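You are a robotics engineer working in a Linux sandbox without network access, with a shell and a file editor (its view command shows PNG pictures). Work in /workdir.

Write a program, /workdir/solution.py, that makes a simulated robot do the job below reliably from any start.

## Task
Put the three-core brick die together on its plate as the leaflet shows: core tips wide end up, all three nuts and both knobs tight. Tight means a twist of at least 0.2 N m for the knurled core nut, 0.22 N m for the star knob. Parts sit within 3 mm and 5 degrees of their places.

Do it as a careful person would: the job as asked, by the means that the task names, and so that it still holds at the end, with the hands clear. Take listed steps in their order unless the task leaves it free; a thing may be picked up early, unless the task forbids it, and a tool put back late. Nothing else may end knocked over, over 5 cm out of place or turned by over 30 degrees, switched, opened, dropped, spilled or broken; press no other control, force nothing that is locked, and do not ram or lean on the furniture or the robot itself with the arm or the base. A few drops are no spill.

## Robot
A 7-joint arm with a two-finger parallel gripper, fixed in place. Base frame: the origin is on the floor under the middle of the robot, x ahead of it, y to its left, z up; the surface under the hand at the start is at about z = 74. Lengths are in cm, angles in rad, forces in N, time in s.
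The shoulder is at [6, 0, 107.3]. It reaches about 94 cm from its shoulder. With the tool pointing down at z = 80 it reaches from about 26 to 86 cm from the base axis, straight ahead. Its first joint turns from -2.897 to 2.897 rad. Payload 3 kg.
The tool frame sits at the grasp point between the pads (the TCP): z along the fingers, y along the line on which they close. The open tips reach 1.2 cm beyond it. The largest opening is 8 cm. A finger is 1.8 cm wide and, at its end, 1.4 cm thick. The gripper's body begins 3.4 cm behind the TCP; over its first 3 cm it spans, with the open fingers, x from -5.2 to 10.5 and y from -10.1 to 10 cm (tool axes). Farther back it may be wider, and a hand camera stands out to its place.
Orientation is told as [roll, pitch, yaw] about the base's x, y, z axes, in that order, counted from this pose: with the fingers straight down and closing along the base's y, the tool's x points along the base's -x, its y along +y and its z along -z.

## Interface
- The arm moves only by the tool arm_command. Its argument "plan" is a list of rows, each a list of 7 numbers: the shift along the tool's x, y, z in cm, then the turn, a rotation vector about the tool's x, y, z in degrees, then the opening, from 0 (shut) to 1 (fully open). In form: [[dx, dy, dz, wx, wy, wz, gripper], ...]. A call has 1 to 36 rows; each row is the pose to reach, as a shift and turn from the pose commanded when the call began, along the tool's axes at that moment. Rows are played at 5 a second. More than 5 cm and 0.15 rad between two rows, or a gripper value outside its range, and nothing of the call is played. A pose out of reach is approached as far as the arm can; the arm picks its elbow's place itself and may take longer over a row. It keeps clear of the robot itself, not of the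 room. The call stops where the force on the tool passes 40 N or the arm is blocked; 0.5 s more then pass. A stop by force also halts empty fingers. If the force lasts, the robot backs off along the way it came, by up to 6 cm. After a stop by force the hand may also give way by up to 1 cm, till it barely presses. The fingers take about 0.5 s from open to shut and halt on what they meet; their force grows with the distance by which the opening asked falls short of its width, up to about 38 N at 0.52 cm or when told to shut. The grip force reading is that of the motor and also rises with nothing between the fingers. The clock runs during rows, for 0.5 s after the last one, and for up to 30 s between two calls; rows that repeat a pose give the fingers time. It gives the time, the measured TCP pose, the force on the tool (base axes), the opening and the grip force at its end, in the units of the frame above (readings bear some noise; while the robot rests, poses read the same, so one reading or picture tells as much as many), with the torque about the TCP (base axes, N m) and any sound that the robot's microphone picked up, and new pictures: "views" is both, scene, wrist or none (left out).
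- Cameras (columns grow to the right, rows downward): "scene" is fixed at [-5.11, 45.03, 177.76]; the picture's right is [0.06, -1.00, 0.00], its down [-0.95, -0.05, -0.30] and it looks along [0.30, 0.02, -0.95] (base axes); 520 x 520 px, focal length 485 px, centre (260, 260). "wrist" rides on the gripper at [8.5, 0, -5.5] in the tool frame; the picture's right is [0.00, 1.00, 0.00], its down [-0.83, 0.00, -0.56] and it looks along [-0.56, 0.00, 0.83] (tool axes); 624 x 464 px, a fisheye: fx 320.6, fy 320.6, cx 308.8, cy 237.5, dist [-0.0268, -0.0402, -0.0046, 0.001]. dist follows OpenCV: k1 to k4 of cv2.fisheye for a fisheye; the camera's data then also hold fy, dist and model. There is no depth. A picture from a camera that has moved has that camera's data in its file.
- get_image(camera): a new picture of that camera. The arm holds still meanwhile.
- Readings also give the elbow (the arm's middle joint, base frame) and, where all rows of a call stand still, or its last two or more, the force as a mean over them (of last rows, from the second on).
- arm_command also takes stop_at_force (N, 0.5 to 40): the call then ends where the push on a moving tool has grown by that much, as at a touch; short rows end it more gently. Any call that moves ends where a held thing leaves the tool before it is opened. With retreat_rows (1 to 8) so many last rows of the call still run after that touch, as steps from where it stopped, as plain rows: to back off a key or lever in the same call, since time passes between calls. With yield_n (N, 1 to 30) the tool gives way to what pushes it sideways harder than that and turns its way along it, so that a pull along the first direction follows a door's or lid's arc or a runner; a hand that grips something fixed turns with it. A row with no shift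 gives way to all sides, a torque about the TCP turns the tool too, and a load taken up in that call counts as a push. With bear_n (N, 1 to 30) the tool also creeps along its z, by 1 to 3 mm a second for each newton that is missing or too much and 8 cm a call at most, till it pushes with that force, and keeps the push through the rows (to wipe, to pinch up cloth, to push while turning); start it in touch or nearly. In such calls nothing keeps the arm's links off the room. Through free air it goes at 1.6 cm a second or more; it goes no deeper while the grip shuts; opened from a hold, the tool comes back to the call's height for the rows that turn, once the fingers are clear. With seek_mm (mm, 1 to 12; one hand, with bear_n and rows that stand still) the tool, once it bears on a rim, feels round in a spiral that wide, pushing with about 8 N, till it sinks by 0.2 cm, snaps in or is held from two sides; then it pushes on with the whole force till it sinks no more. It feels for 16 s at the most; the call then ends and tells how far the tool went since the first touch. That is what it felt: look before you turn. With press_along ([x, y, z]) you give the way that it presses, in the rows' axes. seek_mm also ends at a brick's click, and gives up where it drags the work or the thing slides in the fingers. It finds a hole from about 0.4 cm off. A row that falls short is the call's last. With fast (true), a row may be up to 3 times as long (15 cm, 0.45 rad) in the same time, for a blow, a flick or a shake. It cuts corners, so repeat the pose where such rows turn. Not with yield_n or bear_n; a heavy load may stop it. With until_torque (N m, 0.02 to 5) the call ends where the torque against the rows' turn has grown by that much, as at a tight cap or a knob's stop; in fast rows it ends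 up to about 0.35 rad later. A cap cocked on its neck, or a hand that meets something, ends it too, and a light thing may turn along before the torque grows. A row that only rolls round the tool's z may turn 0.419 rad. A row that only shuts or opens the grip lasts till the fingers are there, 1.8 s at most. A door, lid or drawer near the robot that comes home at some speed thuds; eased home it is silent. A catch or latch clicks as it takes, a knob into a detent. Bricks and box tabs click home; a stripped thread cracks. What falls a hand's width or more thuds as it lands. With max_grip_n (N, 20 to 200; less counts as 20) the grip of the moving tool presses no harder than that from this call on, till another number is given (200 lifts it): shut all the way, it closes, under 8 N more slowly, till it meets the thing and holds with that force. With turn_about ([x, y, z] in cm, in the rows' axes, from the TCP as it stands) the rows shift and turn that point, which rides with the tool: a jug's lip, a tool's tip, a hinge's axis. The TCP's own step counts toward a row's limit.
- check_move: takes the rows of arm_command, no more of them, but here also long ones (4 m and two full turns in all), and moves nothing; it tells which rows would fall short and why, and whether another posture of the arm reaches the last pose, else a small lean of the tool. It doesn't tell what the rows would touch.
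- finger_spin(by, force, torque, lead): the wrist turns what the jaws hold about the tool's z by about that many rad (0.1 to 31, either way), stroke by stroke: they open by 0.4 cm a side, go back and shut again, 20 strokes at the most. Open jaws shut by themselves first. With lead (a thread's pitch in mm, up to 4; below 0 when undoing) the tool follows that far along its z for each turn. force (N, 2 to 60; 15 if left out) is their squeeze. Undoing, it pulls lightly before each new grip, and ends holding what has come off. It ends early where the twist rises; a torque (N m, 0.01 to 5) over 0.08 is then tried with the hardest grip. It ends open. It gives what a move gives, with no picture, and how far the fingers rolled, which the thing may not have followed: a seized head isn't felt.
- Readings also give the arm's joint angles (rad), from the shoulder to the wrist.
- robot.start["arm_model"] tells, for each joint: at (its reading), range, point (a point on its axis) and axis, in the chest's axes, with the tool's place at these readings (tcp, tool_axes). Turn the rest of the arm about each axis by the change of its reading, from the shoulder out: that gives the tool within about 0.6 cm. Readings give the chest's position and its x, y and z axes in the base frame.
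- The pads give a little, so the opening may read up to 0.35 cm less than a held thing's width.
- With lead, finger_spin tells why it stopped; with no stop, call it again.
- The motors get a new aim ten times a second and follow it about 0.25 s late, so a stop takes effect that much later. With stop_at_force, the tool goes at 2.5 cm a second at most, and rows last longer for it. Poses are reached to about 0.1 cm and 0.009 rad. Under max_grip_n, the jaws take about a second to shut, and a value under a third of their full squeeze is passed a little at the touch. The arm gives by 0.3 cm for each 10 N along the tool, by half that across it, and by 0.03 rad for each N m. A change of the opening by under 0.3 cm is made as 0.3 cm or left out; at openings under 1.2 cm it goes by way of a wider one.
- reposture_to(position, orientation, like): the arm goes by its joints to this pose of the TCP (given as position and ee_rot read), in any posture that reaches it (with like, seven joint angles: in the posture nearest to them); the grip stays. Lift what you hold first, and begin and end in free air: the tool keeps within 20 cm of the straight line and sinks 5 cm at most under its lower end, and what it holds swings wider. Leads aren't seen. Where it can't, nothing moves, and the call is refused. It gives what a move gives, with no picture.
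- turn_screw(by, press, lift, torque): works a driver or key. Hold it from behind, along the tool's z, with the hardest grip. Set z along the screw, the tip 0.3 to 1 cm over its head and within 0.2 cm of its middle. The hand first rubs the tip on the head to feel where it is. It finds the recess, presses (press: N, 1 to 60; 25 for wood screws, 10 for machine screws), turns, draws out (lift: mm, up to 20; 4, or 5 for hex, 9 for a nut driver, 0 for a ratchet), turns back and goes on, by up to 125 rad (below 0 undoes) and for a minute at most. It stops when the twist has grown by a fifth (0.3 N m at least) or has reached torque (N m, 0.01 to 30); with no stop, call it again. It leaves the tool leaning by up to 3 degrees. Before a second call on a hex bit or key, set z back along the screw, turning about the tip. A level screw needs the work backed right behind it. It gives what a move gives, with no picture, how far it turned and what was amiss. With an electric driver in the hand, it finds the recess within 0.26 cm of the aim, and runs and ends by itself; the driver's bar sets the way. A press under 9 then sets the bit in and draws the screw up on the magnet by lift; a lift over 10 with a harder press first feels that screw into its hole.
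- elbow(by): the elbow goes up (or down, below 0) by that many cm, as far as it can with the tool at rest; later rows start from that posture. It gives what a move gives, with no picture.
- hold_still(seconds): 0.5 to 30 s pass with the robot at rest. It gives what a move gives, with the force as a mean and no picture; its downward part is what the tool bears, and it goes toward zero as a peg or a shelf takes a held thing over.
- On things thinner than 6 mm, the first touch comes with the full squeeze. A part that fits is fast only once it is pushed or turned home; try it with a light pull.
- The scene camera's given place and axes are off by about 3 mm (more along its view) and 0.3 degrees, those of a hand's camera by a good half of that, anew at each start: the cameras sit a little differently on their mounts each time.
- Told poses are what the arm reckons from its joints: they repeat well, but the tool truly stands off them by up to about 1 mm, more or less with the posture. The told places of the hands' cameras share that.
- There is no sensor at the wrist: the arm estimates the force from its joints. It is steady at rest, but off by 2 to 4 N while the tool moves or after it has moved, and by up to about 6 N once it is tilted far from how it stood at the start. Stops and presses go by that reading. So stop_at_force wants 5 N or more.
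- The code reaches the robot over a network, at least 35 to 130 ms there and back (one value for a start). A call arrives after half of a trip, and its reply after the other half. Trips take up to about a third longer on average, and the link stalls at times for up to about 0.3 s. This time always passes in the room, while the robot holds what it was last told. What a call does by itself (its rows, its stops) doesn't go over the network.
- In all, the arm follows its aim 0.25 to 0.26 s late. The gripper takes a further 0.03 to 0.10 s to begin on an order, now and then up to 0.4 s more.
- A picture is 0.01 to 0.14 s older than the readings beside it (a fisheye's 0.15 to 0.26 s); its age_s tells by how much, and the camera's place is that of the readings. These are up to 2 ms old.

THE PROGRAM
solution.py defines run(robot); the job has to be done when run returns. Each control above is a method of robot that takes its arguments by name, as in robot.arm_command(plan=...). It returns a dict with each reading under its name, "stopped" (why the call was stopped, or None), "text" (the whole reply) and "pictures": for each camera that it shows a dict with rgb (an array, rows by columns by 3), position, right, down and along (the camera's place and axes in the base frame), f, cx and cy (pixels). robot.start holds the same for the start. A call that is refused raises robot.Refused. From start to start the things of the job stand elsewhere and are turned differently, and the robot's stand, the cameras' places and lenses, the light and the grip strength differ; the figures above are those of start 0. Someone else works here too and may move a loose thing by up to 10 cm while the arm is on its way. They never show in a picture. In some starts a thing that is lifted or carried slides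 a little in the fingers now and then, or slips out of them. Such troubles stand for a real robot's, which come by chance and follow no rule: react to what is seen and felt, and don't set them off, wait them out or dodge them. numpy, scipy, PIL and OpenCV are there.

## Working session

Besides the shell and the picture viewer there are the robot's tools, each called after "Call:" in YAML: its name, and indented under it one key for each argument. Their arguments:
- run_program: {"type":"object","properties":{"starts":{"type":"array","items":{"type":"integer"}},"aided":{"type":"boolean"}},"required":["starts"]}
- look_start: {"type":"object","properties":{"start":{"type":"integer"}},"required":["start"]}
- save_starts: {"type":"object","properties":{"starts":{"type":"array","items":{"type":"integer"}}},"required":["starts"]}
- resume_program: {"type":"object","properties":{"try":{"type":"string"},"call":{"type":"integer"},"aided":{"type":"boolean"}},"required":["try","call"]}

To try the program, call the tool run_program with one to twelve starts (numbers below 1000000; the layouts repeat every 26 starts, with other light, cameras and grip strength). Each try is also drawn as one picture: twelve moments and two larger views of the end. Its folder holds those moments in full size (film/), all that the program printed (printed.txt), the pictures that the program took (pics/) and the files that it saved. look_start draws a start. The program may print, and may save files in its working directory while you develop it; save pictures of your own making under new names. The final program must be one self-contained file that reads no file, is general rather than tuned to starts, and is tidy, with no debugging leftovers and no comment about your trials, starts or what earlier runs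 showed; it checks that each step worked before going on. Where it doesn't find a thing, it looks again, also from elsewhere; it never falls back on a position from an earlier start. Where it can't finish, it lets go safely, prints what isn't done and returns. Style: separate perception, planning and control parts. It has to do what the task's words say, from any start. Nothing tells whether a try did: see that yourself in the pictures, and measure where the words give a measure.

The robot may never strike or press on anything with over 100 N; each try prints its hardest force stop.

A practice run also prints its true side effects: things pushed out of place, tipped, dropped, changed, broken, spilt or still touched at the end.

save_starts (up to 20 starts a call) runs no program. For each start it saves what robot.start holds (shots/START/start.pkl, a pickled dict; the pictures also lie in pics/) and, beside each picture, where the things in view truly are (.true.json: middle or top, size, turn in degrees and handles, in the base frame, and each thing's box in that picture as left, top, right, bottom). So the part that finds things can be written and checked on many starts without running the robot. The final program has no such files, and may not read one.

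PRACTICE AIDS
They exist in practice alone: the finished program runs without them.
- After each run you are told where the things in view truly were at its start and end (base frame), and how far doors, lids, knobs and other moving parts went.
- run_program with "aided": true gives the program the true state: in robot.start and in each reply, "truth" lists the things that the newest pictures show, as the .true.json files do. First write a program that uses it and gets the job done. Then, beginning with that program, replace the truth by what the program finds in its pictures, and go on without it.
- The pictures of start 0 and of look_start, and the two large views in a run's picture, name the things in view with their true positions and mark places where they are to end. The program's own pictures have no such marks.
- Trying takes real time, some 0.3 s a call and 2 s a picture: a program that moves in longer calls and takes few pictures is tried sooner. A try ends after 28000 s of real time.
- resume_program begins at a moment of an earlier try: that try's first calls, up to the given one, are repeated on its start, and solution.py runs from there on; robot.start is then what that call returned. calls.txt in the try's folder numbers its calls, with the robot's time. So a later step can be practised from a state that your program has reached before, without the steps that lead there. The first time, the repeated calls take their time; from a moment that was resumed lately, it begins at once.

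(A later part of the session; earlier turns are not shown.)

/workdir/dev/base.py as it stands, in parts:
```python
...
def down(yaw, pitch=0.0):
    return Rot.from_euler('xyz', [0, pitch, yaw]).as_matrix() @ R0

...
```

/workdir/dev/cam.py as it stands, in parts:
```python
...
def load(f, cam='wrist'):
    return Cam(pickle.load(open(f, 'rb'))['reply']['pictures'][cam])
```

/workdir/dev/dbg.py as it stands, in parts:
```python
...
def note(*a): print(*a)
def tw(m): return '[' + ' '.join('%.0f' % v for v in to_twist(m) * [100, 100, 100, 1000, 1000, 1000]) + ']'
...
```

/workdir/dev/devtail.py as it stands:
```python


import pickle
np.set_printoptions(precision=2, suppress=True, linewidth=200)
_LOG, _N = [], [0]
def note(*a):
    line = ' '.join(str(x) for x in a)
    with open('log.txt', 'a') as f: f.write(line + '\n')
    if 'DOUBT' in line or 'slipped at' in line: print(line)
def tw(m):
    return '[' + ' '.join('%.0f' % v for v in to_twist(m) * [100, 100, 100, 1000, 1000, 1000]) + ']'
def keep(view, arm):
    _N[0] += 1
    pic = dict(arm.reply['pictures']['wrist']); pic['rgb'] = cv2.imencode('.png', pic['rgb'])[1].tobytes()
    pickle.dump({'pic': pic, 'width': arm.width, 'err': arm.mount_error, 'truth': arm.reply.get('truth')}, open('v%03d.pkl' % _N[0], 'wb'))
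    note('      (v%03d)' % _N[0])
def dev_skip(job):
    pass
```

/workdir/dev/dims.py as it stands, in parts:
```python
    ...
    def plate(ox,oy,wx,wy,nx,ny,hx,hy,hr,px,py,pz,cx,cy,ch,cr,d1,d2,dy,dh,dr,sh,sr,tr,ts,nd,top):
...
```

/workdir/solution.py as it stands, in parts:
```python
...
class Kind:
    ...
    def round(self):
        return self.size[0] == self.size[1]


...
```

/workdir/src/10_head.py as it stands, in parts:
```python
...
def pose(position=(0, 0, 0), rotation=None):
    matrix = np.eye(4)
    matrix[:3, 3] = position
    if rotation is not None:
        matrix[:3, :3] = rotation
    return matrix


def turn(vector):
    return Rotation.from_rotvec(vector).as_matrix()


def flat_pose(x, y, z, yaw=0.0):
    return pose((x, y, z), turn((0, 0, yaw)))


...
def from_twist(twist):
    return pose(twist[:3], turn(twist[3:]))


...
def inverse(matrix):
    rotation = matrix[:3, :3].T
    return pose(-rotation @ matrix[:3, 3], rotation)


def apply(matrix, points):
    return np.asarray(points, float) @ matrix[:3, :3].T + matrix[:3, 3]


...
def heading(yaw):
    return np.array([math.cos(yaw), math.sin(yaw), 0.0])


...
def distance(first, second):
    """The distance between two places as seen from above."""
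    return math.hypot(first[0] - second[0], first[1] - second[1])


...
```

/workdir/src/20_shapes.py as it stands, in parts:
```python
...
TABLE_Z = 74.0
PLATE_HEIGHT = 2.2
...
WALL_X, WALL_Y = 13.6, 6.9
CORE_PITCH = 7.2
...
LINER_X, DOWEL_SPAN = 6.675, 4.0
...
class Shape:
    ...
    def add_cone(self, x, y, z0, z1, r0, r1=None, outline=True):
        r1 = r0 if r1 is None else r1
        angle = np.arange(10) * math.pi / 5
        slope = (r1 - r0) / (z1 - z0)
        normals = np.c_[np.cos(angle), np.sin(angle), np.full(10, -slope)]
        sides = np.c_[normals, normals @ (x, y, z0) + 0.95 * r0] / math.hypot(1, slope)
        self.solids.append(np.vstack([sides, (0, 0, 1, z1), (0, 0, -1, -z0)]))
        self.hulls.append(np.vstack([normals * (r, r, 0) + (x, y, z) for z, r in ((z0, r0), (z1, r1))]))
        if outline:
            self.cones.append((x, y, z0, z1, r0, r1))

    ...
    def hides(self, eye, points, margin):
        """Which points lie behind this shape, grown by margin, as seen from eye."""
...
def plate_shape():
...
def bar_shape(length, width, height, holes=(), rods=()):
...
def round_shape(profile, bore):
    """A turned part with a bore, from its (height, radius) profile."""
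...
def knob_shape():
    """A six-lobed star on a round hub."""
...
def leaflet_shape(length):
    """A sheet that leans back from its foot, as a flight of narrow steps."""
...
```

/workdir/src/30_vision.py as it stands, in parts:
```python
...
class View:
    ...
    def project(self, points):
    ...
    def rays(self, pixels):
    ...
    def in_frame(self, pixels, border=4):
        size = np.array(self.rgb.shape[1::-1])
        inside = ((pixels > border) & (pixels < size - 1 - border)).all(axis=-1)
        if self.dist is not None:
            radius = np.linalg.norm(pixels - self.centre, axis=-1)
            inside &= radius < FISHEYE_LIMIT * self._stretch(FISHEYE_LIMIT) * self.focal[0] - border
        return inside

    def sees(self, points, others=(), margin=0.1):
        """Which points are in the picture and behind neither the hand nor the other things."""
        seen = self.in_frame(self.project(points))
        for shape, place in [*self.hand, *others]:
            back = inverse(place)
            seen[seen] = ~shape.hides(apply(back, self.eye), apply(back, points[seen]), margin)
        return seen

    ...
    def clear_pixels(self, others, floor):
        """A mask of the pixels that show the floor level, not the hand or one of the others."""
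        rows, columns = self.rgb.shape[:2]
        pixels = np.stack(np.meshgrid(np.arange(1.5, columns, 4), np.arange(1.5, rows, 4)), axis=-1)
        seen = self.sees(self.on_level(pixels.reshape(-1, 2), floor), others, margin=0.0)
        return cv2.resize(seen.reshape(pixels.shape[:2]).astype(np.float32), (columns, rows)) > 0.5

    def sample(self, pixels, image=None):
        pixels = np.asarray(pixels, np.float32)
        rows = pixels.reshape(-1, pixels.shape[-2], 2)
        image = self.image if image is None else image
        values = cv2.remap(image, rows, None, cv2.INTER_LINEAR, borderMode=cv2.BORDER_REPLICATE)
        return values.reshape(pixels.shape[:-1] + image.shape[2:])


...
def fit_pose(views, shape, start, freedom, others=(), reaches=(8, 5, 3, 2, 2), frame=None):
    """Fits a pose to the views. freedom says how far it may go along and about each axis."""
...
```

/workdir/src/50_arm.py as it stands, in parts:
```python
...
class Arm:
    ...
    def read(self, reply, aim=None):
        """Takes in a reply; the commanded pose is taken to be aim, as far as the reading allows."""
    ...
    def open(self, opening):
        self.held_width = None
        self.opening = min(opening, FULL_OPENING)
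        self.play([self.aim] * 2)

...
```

View /workdir/tmp/a.png

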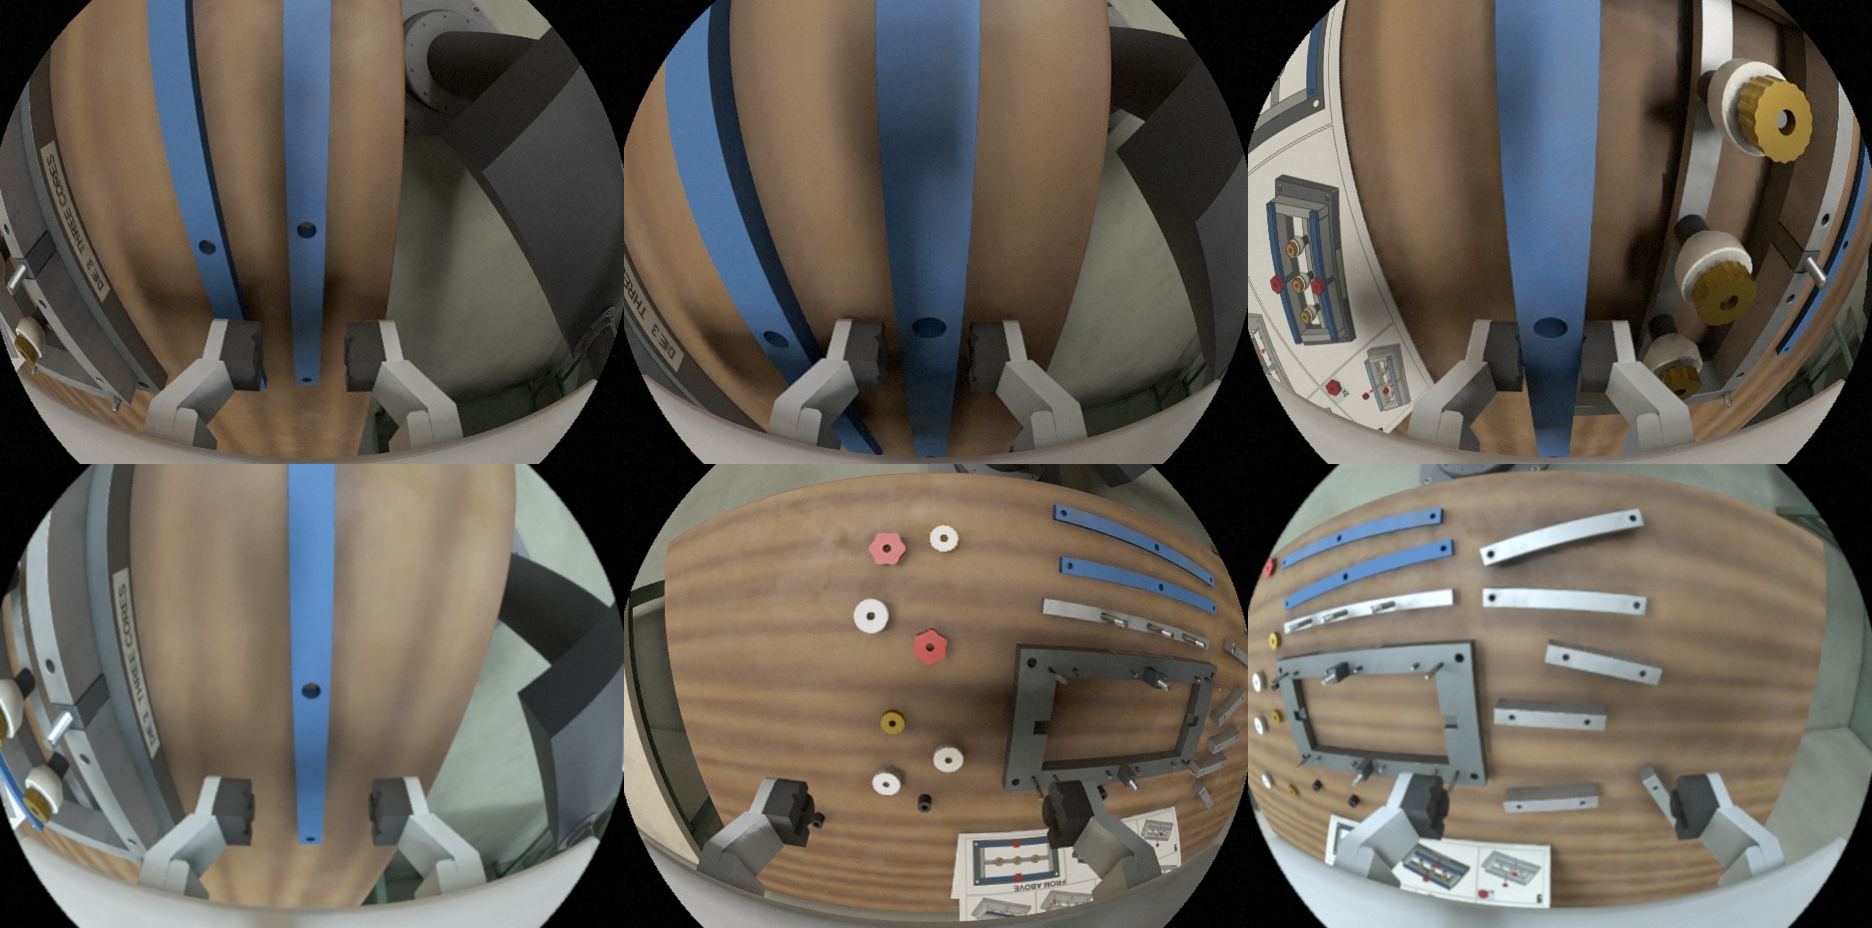

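```bash
cd /workdir; grep -rn -i 'check_move' dev/*.py | head -5; grep -rh -i 'short\|reach' runs/00[3-8]*/printed.txt | cut -c1-330 | head -8; python - <<'E'
import pickle
z=pickle.load(open('shots/0/start.pkl','rb')); print(z['arm_model'])
E
grep -n -A5 'slipped at' runs/012_start{1,4}/log.txt runs/009_start19/log.txt | grep '(v' | cut -c1-80
```

```text
dev/exp4.py:10:    r = robot.check_move(plan=[[0, 0, 40, 0, 0, 0, 1], [0, 0, 70, 0, 0, 0, 1]]); print(r)
dev/exp4.py:11:    r = robot.check_move(plan=[[0, 0, 1, 0, 0, 0, 1]]); print(r)
out of reach, approached as far as the arm can: row 5 (row 5: the arm is stretched; short by 2.7 cm and 0.0 rad)
{'stopped': None, 'text': 'would fall short: row 1, 2 (row 1: the arm is stretched; short by 10.0 cm and 0.0 rad; no clear posture reaches the last pose from here)', 'would fall short': 'row 1, 2 (row 1: the arm is stretched; short by 10.0 cm and 0.0 rad; no clear posture reaches the last pose from here)', 'truth': [{'name': 'co
{'stopped': None, 'text': 'every row is in reach', 'every row is in reach': '', 'truth': [{'name': 'core bridge', 'centre': [33.4, 45.2, 77.1], 'size': [29.0, 1.6, 6.2], 'yaw': -47.0, 'tilt': 0, 'foot_top_z': [74.0, 80.2]}, {'name': 'core sleeve', 'centre': [67.6, 52.8, 74.9], 'size': [1.8, 1.8, 1.8], 'yaw': 3.0, 'tilt': 0, 'foo
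{'at': [0.54262, -0.32114, 0.02845, 2.4665, 0.01065, 0.99588, 0.56409], 'range': [[-2.86234, 2.86234], [-1.72788, 1.72788], [-2.86234, 2.86234], [0.10472, 3.03687], [-2.86234, 2.86234], [-0.57596, 3.12414], [-3.64774, 2.07694]], 'point': [[6.0, 0.0, 0.0], [6.0, 0.0, 0.0], [-2.54, -5.15, 29.98], [4.04, -0.91, 32.59], [35.02, 18.79, 18.64], [35.02, 18.79, 18.64], [42.46, 23.49, 7.95]], 'axis': [[0.0, 0.0, 1.0], [-0.5164, 0.8564, 0.0], [-0.2704, -0.163, 0.9489], [-0.5393, 0.8421, -0.009], [0.7095, 0.4486, -0.5434], [-0.5345, 0.8452, -0.0001], [0.0004, 0.0001, -1.0]], 'slides': [False, False, False, False, False, False, False], 'tcp': [42.47, 23.49, -2.05], 'tool_axes': [[-1.0, 0.0001, -0.0004], [0.0001, 1.0, 0.0001], [0.0004, 0.0001, -1.0]]}
runs/012_start1/log.txt-67-      (v024)
runs/012_start1/log.txt-68-      (v025)
runs/012_start1/log.txt-69-      (v026)
runs/012_start1/log.txt-70-      (v027)
runs/012_start4/log.txt-156-      (v049)
runs/012_start4/log.txt-157-      (v050)
runs/012_start4/log.txt-158-      (v051)
runs/012_start4/log.txt-160-      (v052)
runs/009_start19/log.txt-108-      (v035)
runs/009_start19/log.txt-110-      (v036)
runs/009_start19/log.txt-112-      (v037)
```

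```bash
cd /workdir; cp -r src tmp/src_v1; cat > src/25_kit.py <<'E'
@dataclass(eq=False)
class Kind:
    """One sort of part: its model, its body's size, and how it is gripped.

    The TCP is at the height grip_z of an upright part and at one of turn_z of a
    fallen one. A reversible part is the same upside down.
    """
    name: str
    shape: Shape
    colour: str
    size: tuple
    period: float = math.pi
    grip_z: float = 0.0
    turn_z: tuple = ()
    reversible: bool = False
    tumbles: tuple = ()

    def __post_init__(self):
        self.round = self.size[0] == self.size[1]
        self.middle = np.array([0, 0, self.size[2] / 2])
        self.corners = np.vstack(self.shape.hulls) if self.round else \
            self.middle + np.array(list(product((-0.5, 0.5), repeat=3))) * self.size
        self.upright = Rest(self, (0, 0, 0), regrips=0, settle=0.45 if self.round else 0.2)
        self.rests = [self.upright] + [Rest(self, *tumble) for tumble in self.tumbles]

    def angles_to_rests(self, ups):
        """The angles between directions of the part's own and the one that is up in each rest."""
        x, y, z = np.atleast_2d(ups).T
        x, y = (0 * x, np.hypot(x, y)) if self.round else (abs(x), abs(y))
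        folded = np.c_[x, y, abs(z) if self.reversible else z]
        return np.arccos((folded @ np.array([rest.up for rest in self.rests]).T).clip(-1, 1))


class Rest:
    """A way to lie on a level surface, reached from upright by a turn.

    A part that is let go within the angle settle of it falls into it, and has to
    be gripped and turned regrips times to get upright again.
    """

    def __init__(self, kind, rotation_vector, regrips, settle):
        rotation = turn(rotation_vector)
        self.kind, self.up, self.regrips, self.settle = kind, rotation[2], regrips, settle
        corners = kind.corners @ rotation.T
        low, high = corners.min(axis=0), corners.max(axis=0)
        self.size = high - low
        self.pose = pose(-np.r_[(low + high)[:2] / 2, low[2]], rotation)
        self.lying = abs(self.up[2]) < 0.9
        self.period = kind.period if not self.lying else math.pi if kind.reversible else 2 * math.pi


ON_SIDE, ON_HEAD, ON_END = (math.pi / 2, 0, 0), (math.pi, 0, 0), (0, -math.pi / 2, 0)
ON_CONE = (math.atan2(1.0, 0.6), 0, 0)
ROD_WIDTH = 0.8

PLATE = Kind("plate", plate_shape(), "grey", (34, 18, PLATE_HEIGHT))
LEAFLET = Kind("leaflet", leaflet_shape(44), "grey", (42, 1, 0), period=2 * math.pi)
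BRIDGE = Kind("core bridge", bar_shape(29, 1.6, 1.2, rods=(-CORE_PITCH, 0, CORE_PITCH)),
              "grey", (29, 1.6, 1.2), grip_z=4.6, turn_z=(4.6,), tumbles=[(ON_SIDE, 1, 0.1)])
SLEEVE = Kind("core sleeve", round_shape([(0, 0.9), (1.8, 0.9)], 0.44),
              "black", (1.8, 1.8, 1.8), period=0, grip_z=2.0, turn_z=(0.4, 0.9, 1.4),
              reversible=True, tumbles=[(ON_SIDE, 1, 0.3)])
TIP = Kind("core tip", round_shape([(0, 1.1), (1.0, 1.7), (2.12, 1.7), (2.2, 1.62)], 0.44),
           "grey", (3.4, 3.4, 2.2), period=0, grip_z=1.9, turn_z=(1.6,),
           tumbles=[(ON_CONE, 1, 0.2), (ON_SIDE, 1, 0.3), (ON_HEAD, 2, 0.4)])
NUT = Kind("core nut", round_shape([(0, 1.32), (1.3, 1.32)], 0.42),
           "brass", (2.65, 2.65, 1.3), period=0, grip_z=1.35, turn_z=(0.15, 0.65, 1.15),
           reversible=True, tumbles=[(ON_SIDE, 1, 0.1)])
SHORT_LINER = Kind("short liner", bar_shape(11.9, 1.8, 3, [(-DOWEL_SPAN, 0.35), (DOWEL_SPAN, 0.35)]),
                   "grey", (11.9, 1.8, 3), grip_z=2.7, turn_z=(0.8, 1.5, 2.2),
                   reversible=True, tumbles=[(ON_SIDE, 2, 0.2), (ON_END, 1, 0.015)])
LONG_LINER = Kind("long liner", bar_shape(15.6, 1.8, 3, [(-WALL_Y, 0.35), (WALL_Y, 0.35)]),
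                  "grey", (15.6, 1.8, 3), grip_z=2.7, turn_z=(0.8, 1.5, 2.2),
                  reversible=True, tumbles=[(ON_SIDE, 2, 0.2), (ON_END, 1, 0.015)])
CLAMP = Kind("clamp bar", bar_shape(29, 1.8, 1, [(-WALL_X, 0.35), (0, 0.45), (WALL_X, 0.35)]),
             "blue", (29, 1.8, 1), grip_z=1.35, turn_z=(0.5,), reversible=True, tumbles=[(ON_SIDE, 1, 0.1)])
KNOB = Kind("star knob", knob_shape(), "red", (3.4, 3.4, 1.6), period=math.pi / 3, grip_z=1.5,
            turn_z=(1.0, 1.5), tumbles=[(ON_SIDE, 1, 0.15), (ON_HEAD, 2, 0.4)])
PARTS = (BRIDGE, SLEEVE, TIP, NUT, SHORT_LINER, LONG_LINER, CLAMP, KNOB)


E
python - <<'E'
s=open('/workdir/src/20_shapes.py').read()
s=s.replace('''        angle = np.arange(10) * math.pi / 5
''','''        angle = np.arange(12) * math.pi / 6
''').replace("np.full(10, -slope)","np.full(12, -slope)").replace("0.95 * r0","0.96 * r0")
open('/workdir/src/20_shapes.py','w').write(s)
E
cat > src/35_search.py <<'E'
# =============================================================================
# Perception: finding things
# =============================================================================

UNKNOWN = np.float32(0.3)
LEAST_SCORE, SURE_SCORE = 0.36, 0.55


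class Thing:
    """A part, the plate or the leaflet at a pose, with the score of the evidence for it."""

    def __init__(self, kind, place, score=0.0):
        if kind.reversible and place[2, 2] < -0.5:
            place = place @ pose(2 * kind.middle, turn(ON_HEAD))
        self.kind, self.pose, self.score = kind, place, score

    @property
    def place(self):
        return apply(self.pose, self.kind.middle)

    @property
    def model(self):
        return self.kind.shape, self.pose

    @property
    def rest(self):
        return self.kind.rests[self.kind.angles_to_rests(self.pose[2, :3]).argmin()]

    @property
    def footing(self):
        """A level frame at the thing's middle, its x as near as may be to the thing's own."""
        along = self.pose[:3, 0] if abs(self.pose[2, 0]) < 0.7 else self.pose[:3, 2]
        return flat_pose(*self.place, math.atan2(along[1], along[0]))


def ramp(values, zero, one):
    return ((values - zero) / (one - zero)).clip(0, 1).astype(np.float32)


def colour_maps(view):
    """How well each pixel fits each colour of the kit, judged against the wooden table."""
    logs = np.log(view.image + 4)
    warm, red = logs[..., 0] - logs[..., 2], logs[..., 0] - logs[..., 1]
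    wood = (warm > 0.2) & (warm < 1.0) & (red > 0.06) & (red < 0.45) & (logs[..., 0] > 3.5)
    if wood.any():
        warm, red = warm - np.median(warm[wood]), red - np.median(red[wood])
    light = logs.mean(axis=2)
    around = cv2.medianBlur(view.image.mean(axis=2).astype(np.uint8), 31)
    relative = light - np.log(around + 4.0)
    yellow = warm - 2.2 * red
    grey = ramp(warm, -0.15, -0.33) * ramp(warm, -1.0, -0.8) * ramp(red, 0.1, 0.0)
    glare = ramp(view.image.max(axis=2), 200, 230) * ramp(red, -0.05, -0.12)
    return {
        "grey": np.maximum(grey * ramp(yellow, 0.35, 0.2), glare),
        "black": np.maximum(grey * ramp(relative, 0.5, 0.2), ramp(relative, -0.2, -0.5)),
        "blue": ramp(warm, -0.7, -0.95),
        "red": ramp(red, 0.15, 0.3),
        "brass": np.maximum(ramp(yellow, 0.1, 0.25) * ramp(red, 0.2, 0.1), 0.8 * glare),
    }


def probes(rest):
    """Points on a thing's top, and groups of points just outside it."""
    length, width = rest.size[:2] / 2
    if rest.kind is PLATE:
        xs, ys = np.linspace(-1, 1, 9), np.linspace(-1, 1, 5)

        def frame(x, y):
            return [[(x * t, s * y) for t in xs] for s in (-1, 1)] + \
                   [[(s * x, y * t) for t in ys] for s in (-1, 1)]

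        inside = sum(frame(16.0, 8.1) + frame(13.6, 6.8), [])
        return np.array(inside), [np.array(group) for group in frame(18, 10) + frame(11.2, 4.4)]
    if rest.kind is LEAFLET:
        rows = [np.array([(x, y) for x in np.linspace(1 - length, length - 1, 11)])
                for y in (-0.8, 0.5, 1.5)]
        ends = [np.array([(s * (length + d), 0.5) for d in (0.8, 2)]) for s in (-1, 1)]
        return np.vstack(rows[1:]), rows[:1] + ends
    if rest.kind.round:
        circle = np.array([heading(k * math.pi / 6)[:2] for k in range(12)])
        inner, outer = min(length, width), math.hypot(length, width * rest.lying)
        inside = np.vstack([circle * (inner - 0.3), circle[::2] * (inner / 2 + 0.1)])
        return inside, np.split(circle * (outer + 0.45), 4)
    xs = np.linspace(0.4 - length, length - 0.4, 9)
    inside = np.array([(x, s * max(width - 0.4, 0.2)) for x in xs for s in (-1, 1)])
    sides = [np.array([(x, s * (width + 0.6)) for x in xs]) for s in (-1, 1)]
    ends = [np.array([(s * (length + d), 0) for d in (0.6, 1.0)]) for s in (-1, 1)]
    return inside, sides + ends


def colour_peaks(view, likeness, rest, centre, radius, limit, floor=TABLE_Z):
    """The places and headings at which a thing's outline best matches the colours."""
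    kind = rest.kind
    step = 0.2 if kind.round else 0.35 if kind in PARTS else 0.6
    inside, outside = probes(rest)
    pad = int((math.hypot(*rest.size[:2]) / 2 + 2) / step)
    half = int(radius / step)
    axis = np.arange(-half - pad, half + pad + 1) * step
    xs, ys = np.meshgrid(centre[0] + axis, centre[1] + axis, indexing="ij")

    def plane(share):
        pixels = view.project(np.stack([xs, ys, np.full_like(xs, floor + share * rest.size[2])], axis=-1))
        values = np.where(view.in_frame(pixels), view.sample(pixels, likeness), UNKNOWN)
        return cv2.GaussianBlur(values, (0, 0), 0.5)

    def at(values, point, spin):
        i, j = np.round(spin @ point / step).astype(int) + pad
        return values[i:i + 2 * half + 1, j:j + 2 * half + 1]

    top, bottom = map(plane, (0.6, 0.3) if kind.round and rest.lying else (1, 0))
    body, beside = 0.75 * top + 0.25 * bottom, np.minimum(top, bottom)
    best = np.full((2 * half + 1,) * 2, -1, np.float32)
    yaws = np.zeros_like(best)
    for yaw in [0] if kind.round else np.arange(0, kind.period, 1.6 * step / max(rest.size)):
        spin = turn((0, 0, yaw))[:2, :2]
        groups = [sum(at(beside, p, spin) for p in group) / len(group) for group in outside]
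        score = sum(at(body, p, spin) for p in inside) / len(inside)
        score -= 0.7 * sum(groups) / len(groups) + 0.3 * np.maximum.reduce(groups)
        yaws[score > best] = yaw
        best = np.maximum(best, score)
    window = np.ones((int(1.2 / step) | 1,) * 2, np.uint8)
    peaks = np.argwhere((best >= cv2.dilate(best, window)) & (best > 0.3))
    things = []
    for i, j in sorted(map(tuple, peaks), key=lambda peak: -best[peak])[:20 * limit]:
        thing = Thing(kind, flat_pose(xs[i + pad, j + pad], ys[i + pad, j + pad], floor, yaws[i, j]) @ rest.pose)
        if len(things) < limit and not any(overlap(thing, other) for other in things):
            things.append(thing)
    return things


def overlap(first, second):
    """Whether the middle of either thing lies within the other."""
    return any((np.abs(apply(inverse(a.pose), b.place) - a.kind.middle) < np.add(a.kind.size, 0.6) / 2).all()
               for a, b in ((first, second), (second, first)))


def refine(view, thing, others=(), slack=0.6):
    """Fits a thing to the view, trying the nearby shifts and the turns that its colours leave open."""
    kind, rest, footing = thing.kind, thing.rest, thing.footing
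    scale = view.focal[0] / np.linalg.norm(thing.place - view.eye)
    reach = float(np.clip(0.8 * slack * scale, 2, 10))
    reaches = (reach, max(2, 0.6 * reach), max(2, 0.35 * reach), 2)
    freedom = np.array([slack, slack, 0.03, 0, 0, 0.2 * bool(rest.period)])
    if kind is PLATE:
        freedom[2:5] = 0.3, 0.005, 0.005

    def best(start, steps):
        frame = Thing(kind, start).footing
        starts = [frame @ flat_pose(x, y, 0, yaw) @ inverse(frame) @ start for x, y, yaw in steps]
        fits = [fit_pose([view], kind.shape, start, freedom, others, reaches, frame) for start in starts]
        return max(fits, key=lambda fit: fit.support)

    if slack < 0.5:
        return best(thing.pose, [(0, 0, 0)])
    yaws = np.arange(0, rest.period - 0.01, 0.35 if kind.round else math.pi) if rest.period else [0]
    sideways = [0] if kind.round and rest.period else [0, -slack, slack]
    fit = best(thing.pose, [(0, y, yaw) for y in sideways for yaw in yaws])
    if 0.3 < fit.support < 0.9:
        lengthways = [-1, 1] if kind.round or kind is PLATE else [-3.6, -2.4, -1.2, 1.2, 2.4, 3.6]
        other = best(fit.pose, [(x * slack, 0, 0) for x in lengthways])
        fit = other if other.support > fit.support + 0.02 else fit
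    return fit


def outline_contrast(fit, shape, likeness, clear):
    """By how much better the colours match just inside a fitted outline than just outside it."""
    edges, back = fit.edges[0], inverse(fit.pose)
    view = edges.view
    scale = view.focal[0] / np.linalg.norm(apply(fit.pose, edges.local) - view.eye, axis=1)
    step = (0.25 * scale).clip(1.8)[:, None] * edges.normals
    pixels = np.vstack([edges.pixels + step, edges.pixels - step])
    inside = shape.hides(apply(back, view.eye), apply(back, view.eye + 300 * view.rays(pixels)), 0.0)
    values, weights = view.sample(pixels, likeness), view.sample(pixels, clear.astype(np.float32))
    within, without = (((values * weights)[side].sum() + 2 * UNKNOWN) / (weights[side].sum() + 2)
                       for side in (inside, ~inside))
    return float(within - without)


def detect(view, rests, centre, radius, others=(), known=()):
    """The things in these rests within radius of centre, best first; known ones get a bonus."""
    colours, clear = colour_maps(view), view.clear_pixels(others, TABLE_Z)
    guesses = [(thing, 0.3, 0.1) for thing in known if distance(thing.place, centre) < radius]
    for rest in rests:
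        likeness = np.where(clear, colours[rest.kind.colour], UNKNOWN)
        peaks = colour_peaks(view, likeness, rest, centre, radius, 8)
        guesses += [(thing, 0.6, -0.03 * bool(rest.regrips)) for thing in peaks]
    found = []
    for thing, slack, bonus in guesses:
        kind, fit = thing.kind, refine(view, thing, others, slack)
        if fit.count >= 15:
            contrast = outline_contrast(fit, kind.shape, colours[kind.colour], clear)
            found.append(Thing(kind, fit.pose, fit.support * min(1.0, 1.25 * contrast) + bonus))
    kept = []
    for thing in sorted(found, key=lambda thing: -thing.score):
        if thing.score > LEAST_SCORE and not any(overlap(thing, other) for other in kept):
            kept.append(thing)
    return kept


def detect_leaflet(view, plate):
    """The leaflet's foot behind the plate, or None."""
    clear = view.clear_pixels([plate.model], TABLE_Z)
    likeness = np.where(clear, colour_maps(view)["grey"], UNKNOWN)
    peaks = colour_peaks(view, likeness, LEAFLET.upright, apply(plate.pose, (0, 22, 0)), 15, 5)
    facing = [peak for peak in peaks if peak.pose[:3, 1] @ plate.pose[:3, 1] > 0.8]
    return facing[0] if facing else None


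def block_surface(low, high, step):
    axes = [np.linspace(a, b, 2 + int((b - a) / step)) for a, b in zip(low, high)]
    points = np.array(np.meshgrid(*axes)).reshape(3, -1).T
    return points[((points == low) | (points == high)).any(axis=1)]


def part_points(kind):
    if kind.round:
        return kind.corners
    return np.vstack([block_surface(hull.min(axis=0), hull.max(axis=0), 0.8) for hull in kind.shape.hulls])


def share_seen(view, thing, others):
    return view.sees(apply(thing.pose, part_points(thing.kind)), others).mean()


def fit_in_hand(view, kind, in_hand):
    """How a held part sits in the jaws: as believed, unless the picture shows that it has slid."""
    spins = [flat_pose(0, 0, 0, yaw) for yaw in ((0, -0.35, 0.35) if kind is KNOB else (0,))]
    swivel = 0.2 if kind is KNOB else 0.03 if kind is BRIDGE else 0.0 if kind.round else 0.003

    def best(slides, freedom, reaches):
        starts = [view.tool @ from_twist((x, 0, z, 0, pitch, 0)) @ in_hand @ spin
                  for x, z, pitch in slides for spin in spins]
        fits = [fit_pose([view], kind.shape, start, np.array([*freedom, swivel]), (), reaches, view.tool)
                for start in starts]
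        return max(fits, key=lambda fit: fit.support)

    fit = best([(0, 0, 0)], (0.02, 0.03, 0.02, 0.005, 0.005), (4, 3, 2, 2))
    note('      in hand', kind.name, 'firm %.2f' % fit.support, tw(inverse(view.tool) @ fit.pose @ inverse(in_hand)))  #dev
    for slides in (product([0], (0, 0.3, 0.6), (0, -0.08, 0.08)),
                   product((-1.2, -0.6, 0, 0.6, 1.2), (0, 0.4, 0.8), (0, -0.2, 0.2))):
        loose = best(slides, (0.15, 0.03, 0.3, 0.01, 0.05), (8, 5, 3, 2, 2))
        if loose.support > fit.support + 0.1: note('      SLID %.2f>%.2f' % (fit.support, loose.support), tw(inverse(view.tool) @ loose.pose @ inverse(in_hand)))  #dev
        fit = loose if loose.support > fit.support + 0.1 else fit
        if fit.support > (0.6 if kind.round else 0.8):
            break
    return fit


E
sed -i 's/^    kind, rest, footing = thing.kind, thing.rest, thing.footing/    kind, rest = thing.kind, thing.rest/' src/35_search.py
cat dev/t_surv.py; ls runs/007_start1 | head -20 | tr '\n' ' '
```

```text
import sys,time; sys.path.insert(0,'/workdir/dev')
from dbg import *
NM={'knurled core nut':'core nut'}
ims=[]
for i in [int(a) for a in sys.argv[1:]] or [1, 2, 3, 4, 8, 9, 11, 15, 18, 19, 20, 21]:
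    d=f'runs/007_start{i}'; P=pickle.load(open(d+'/plate.pkl','rb'))
    tr=json.load(open(f'shots/{i}/pics/000_scene.true.json'))['things']
    out=[]; t=time.time(); L=detect_leaflet(ld(f'{d}/001_first.pkl'),Thing(PLATE,P)); print(to_twist(inverse(P)@L.pose)[[0,1,5]],round(L.score,2),end=' ')
    for k,x in enumerate((-26,0,26)):
        v=ld(f'{d}/00{k+2}_survey.pkl')
        th=detect(v,PARTS,apply(P,(x,0,0)),28,[(PLATE.shape,P),L.model])
        im=br(v.rgb).copy()
        for x_ in th:
            x_.ok=any(NM.get(t_['name'],t_['name'])==x_.kind.name and np.linalg.norm(x_.place[:2]-t_['centre'][:2])<1.0 for t_ in tr)
            u=v.project(x_.place).astype(int); cv2.putText(im,x_.kind.name.replace('core ','')[:3]+'%.0f'%(100*x_.score),(int(u[0]),int(u[1])),0,0.4,(0,255,0) if x_.ok else (0,0,255),1)
        out+=th; ims.append(im)
    best=[max([x.score for x in out if x.kind.name==NM.get(t_['name'],t_['name']) and np.linalg.norm(x.place[:2]-t_['centre'][:2])<1.0],default=0) for t_ in tr]
    print(i,'%.1fs'%(time.time()-t),'weak',[(t_['name'],round(b,2)) for t_,b in zip(tr,best) if b<0.55],'extra',[(x.kind.name[-5:],round(x.score,2)) for x in out if not x.ok and (x.kind not in (NUT,KNOB) or x.score<0.5) and x.score>0.3])
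sheet(ims[:6],3)
001_first.pkl 002_survey.pkl 003_survey.pkl 004_survey.pkl calls.txt film film.png pics plate.pkl printed.txt solution.py 
```

```bash
cd /workdir; ls; ls src dev tmp/src_v1; wc -l src/*; cat build.sh
```

```text
build.sh
dev
pics
runs
shots
solution.py
src
start0
tmp
dev:
base.py
cam.py
dbg.py
devtail.py
dims.py
exp1.py
exp2.py
exp3.py
exp3b.py
exp4.py
lg.sh
sheet.py
t1.py
t2.py
t3.py
t4.py
t5.py
t6.py
t7.py
t_col.py
t_detect.py
t_leaf.py
t_plan.py
t_stat.py
t_surv.py
tri.py
x5.py
x6.py
x7.py
x_probe.py

src:
10_head.py
20_shapes.py
25_kit.py
30_vision.py
35_search.py
40_bench.py
45_plan.py
50_arm.py
60_job.py

tmp/src_v1:
10_head.py
20_shapes.py
25_kit.py
30_vision.py
35_search.py
40_bench.py
45_plan.py
50_arm.py
60_job.py
  101 src/10_head.py
  224 src/20_shapes.py
   81 src/25_kit.py
  214 src/30_vision.py
  248 src/35_search.py
  110 src/40_bench.py
  267 src/45_plan.py
  121 src/50_arm.py
  285 src/60_job.py
 1651 total
#!/bin/bash
# build.sh dev [extra files] | final
cd /workdir
if [ "$1" = final ]; then cat src/[0-9]*.py | grep -v '#dev$' > solution.py
else shift; cat src/[0-9]*.py dev/devtail.py "$@" > solution.py; fi
python -c "import solution"
```

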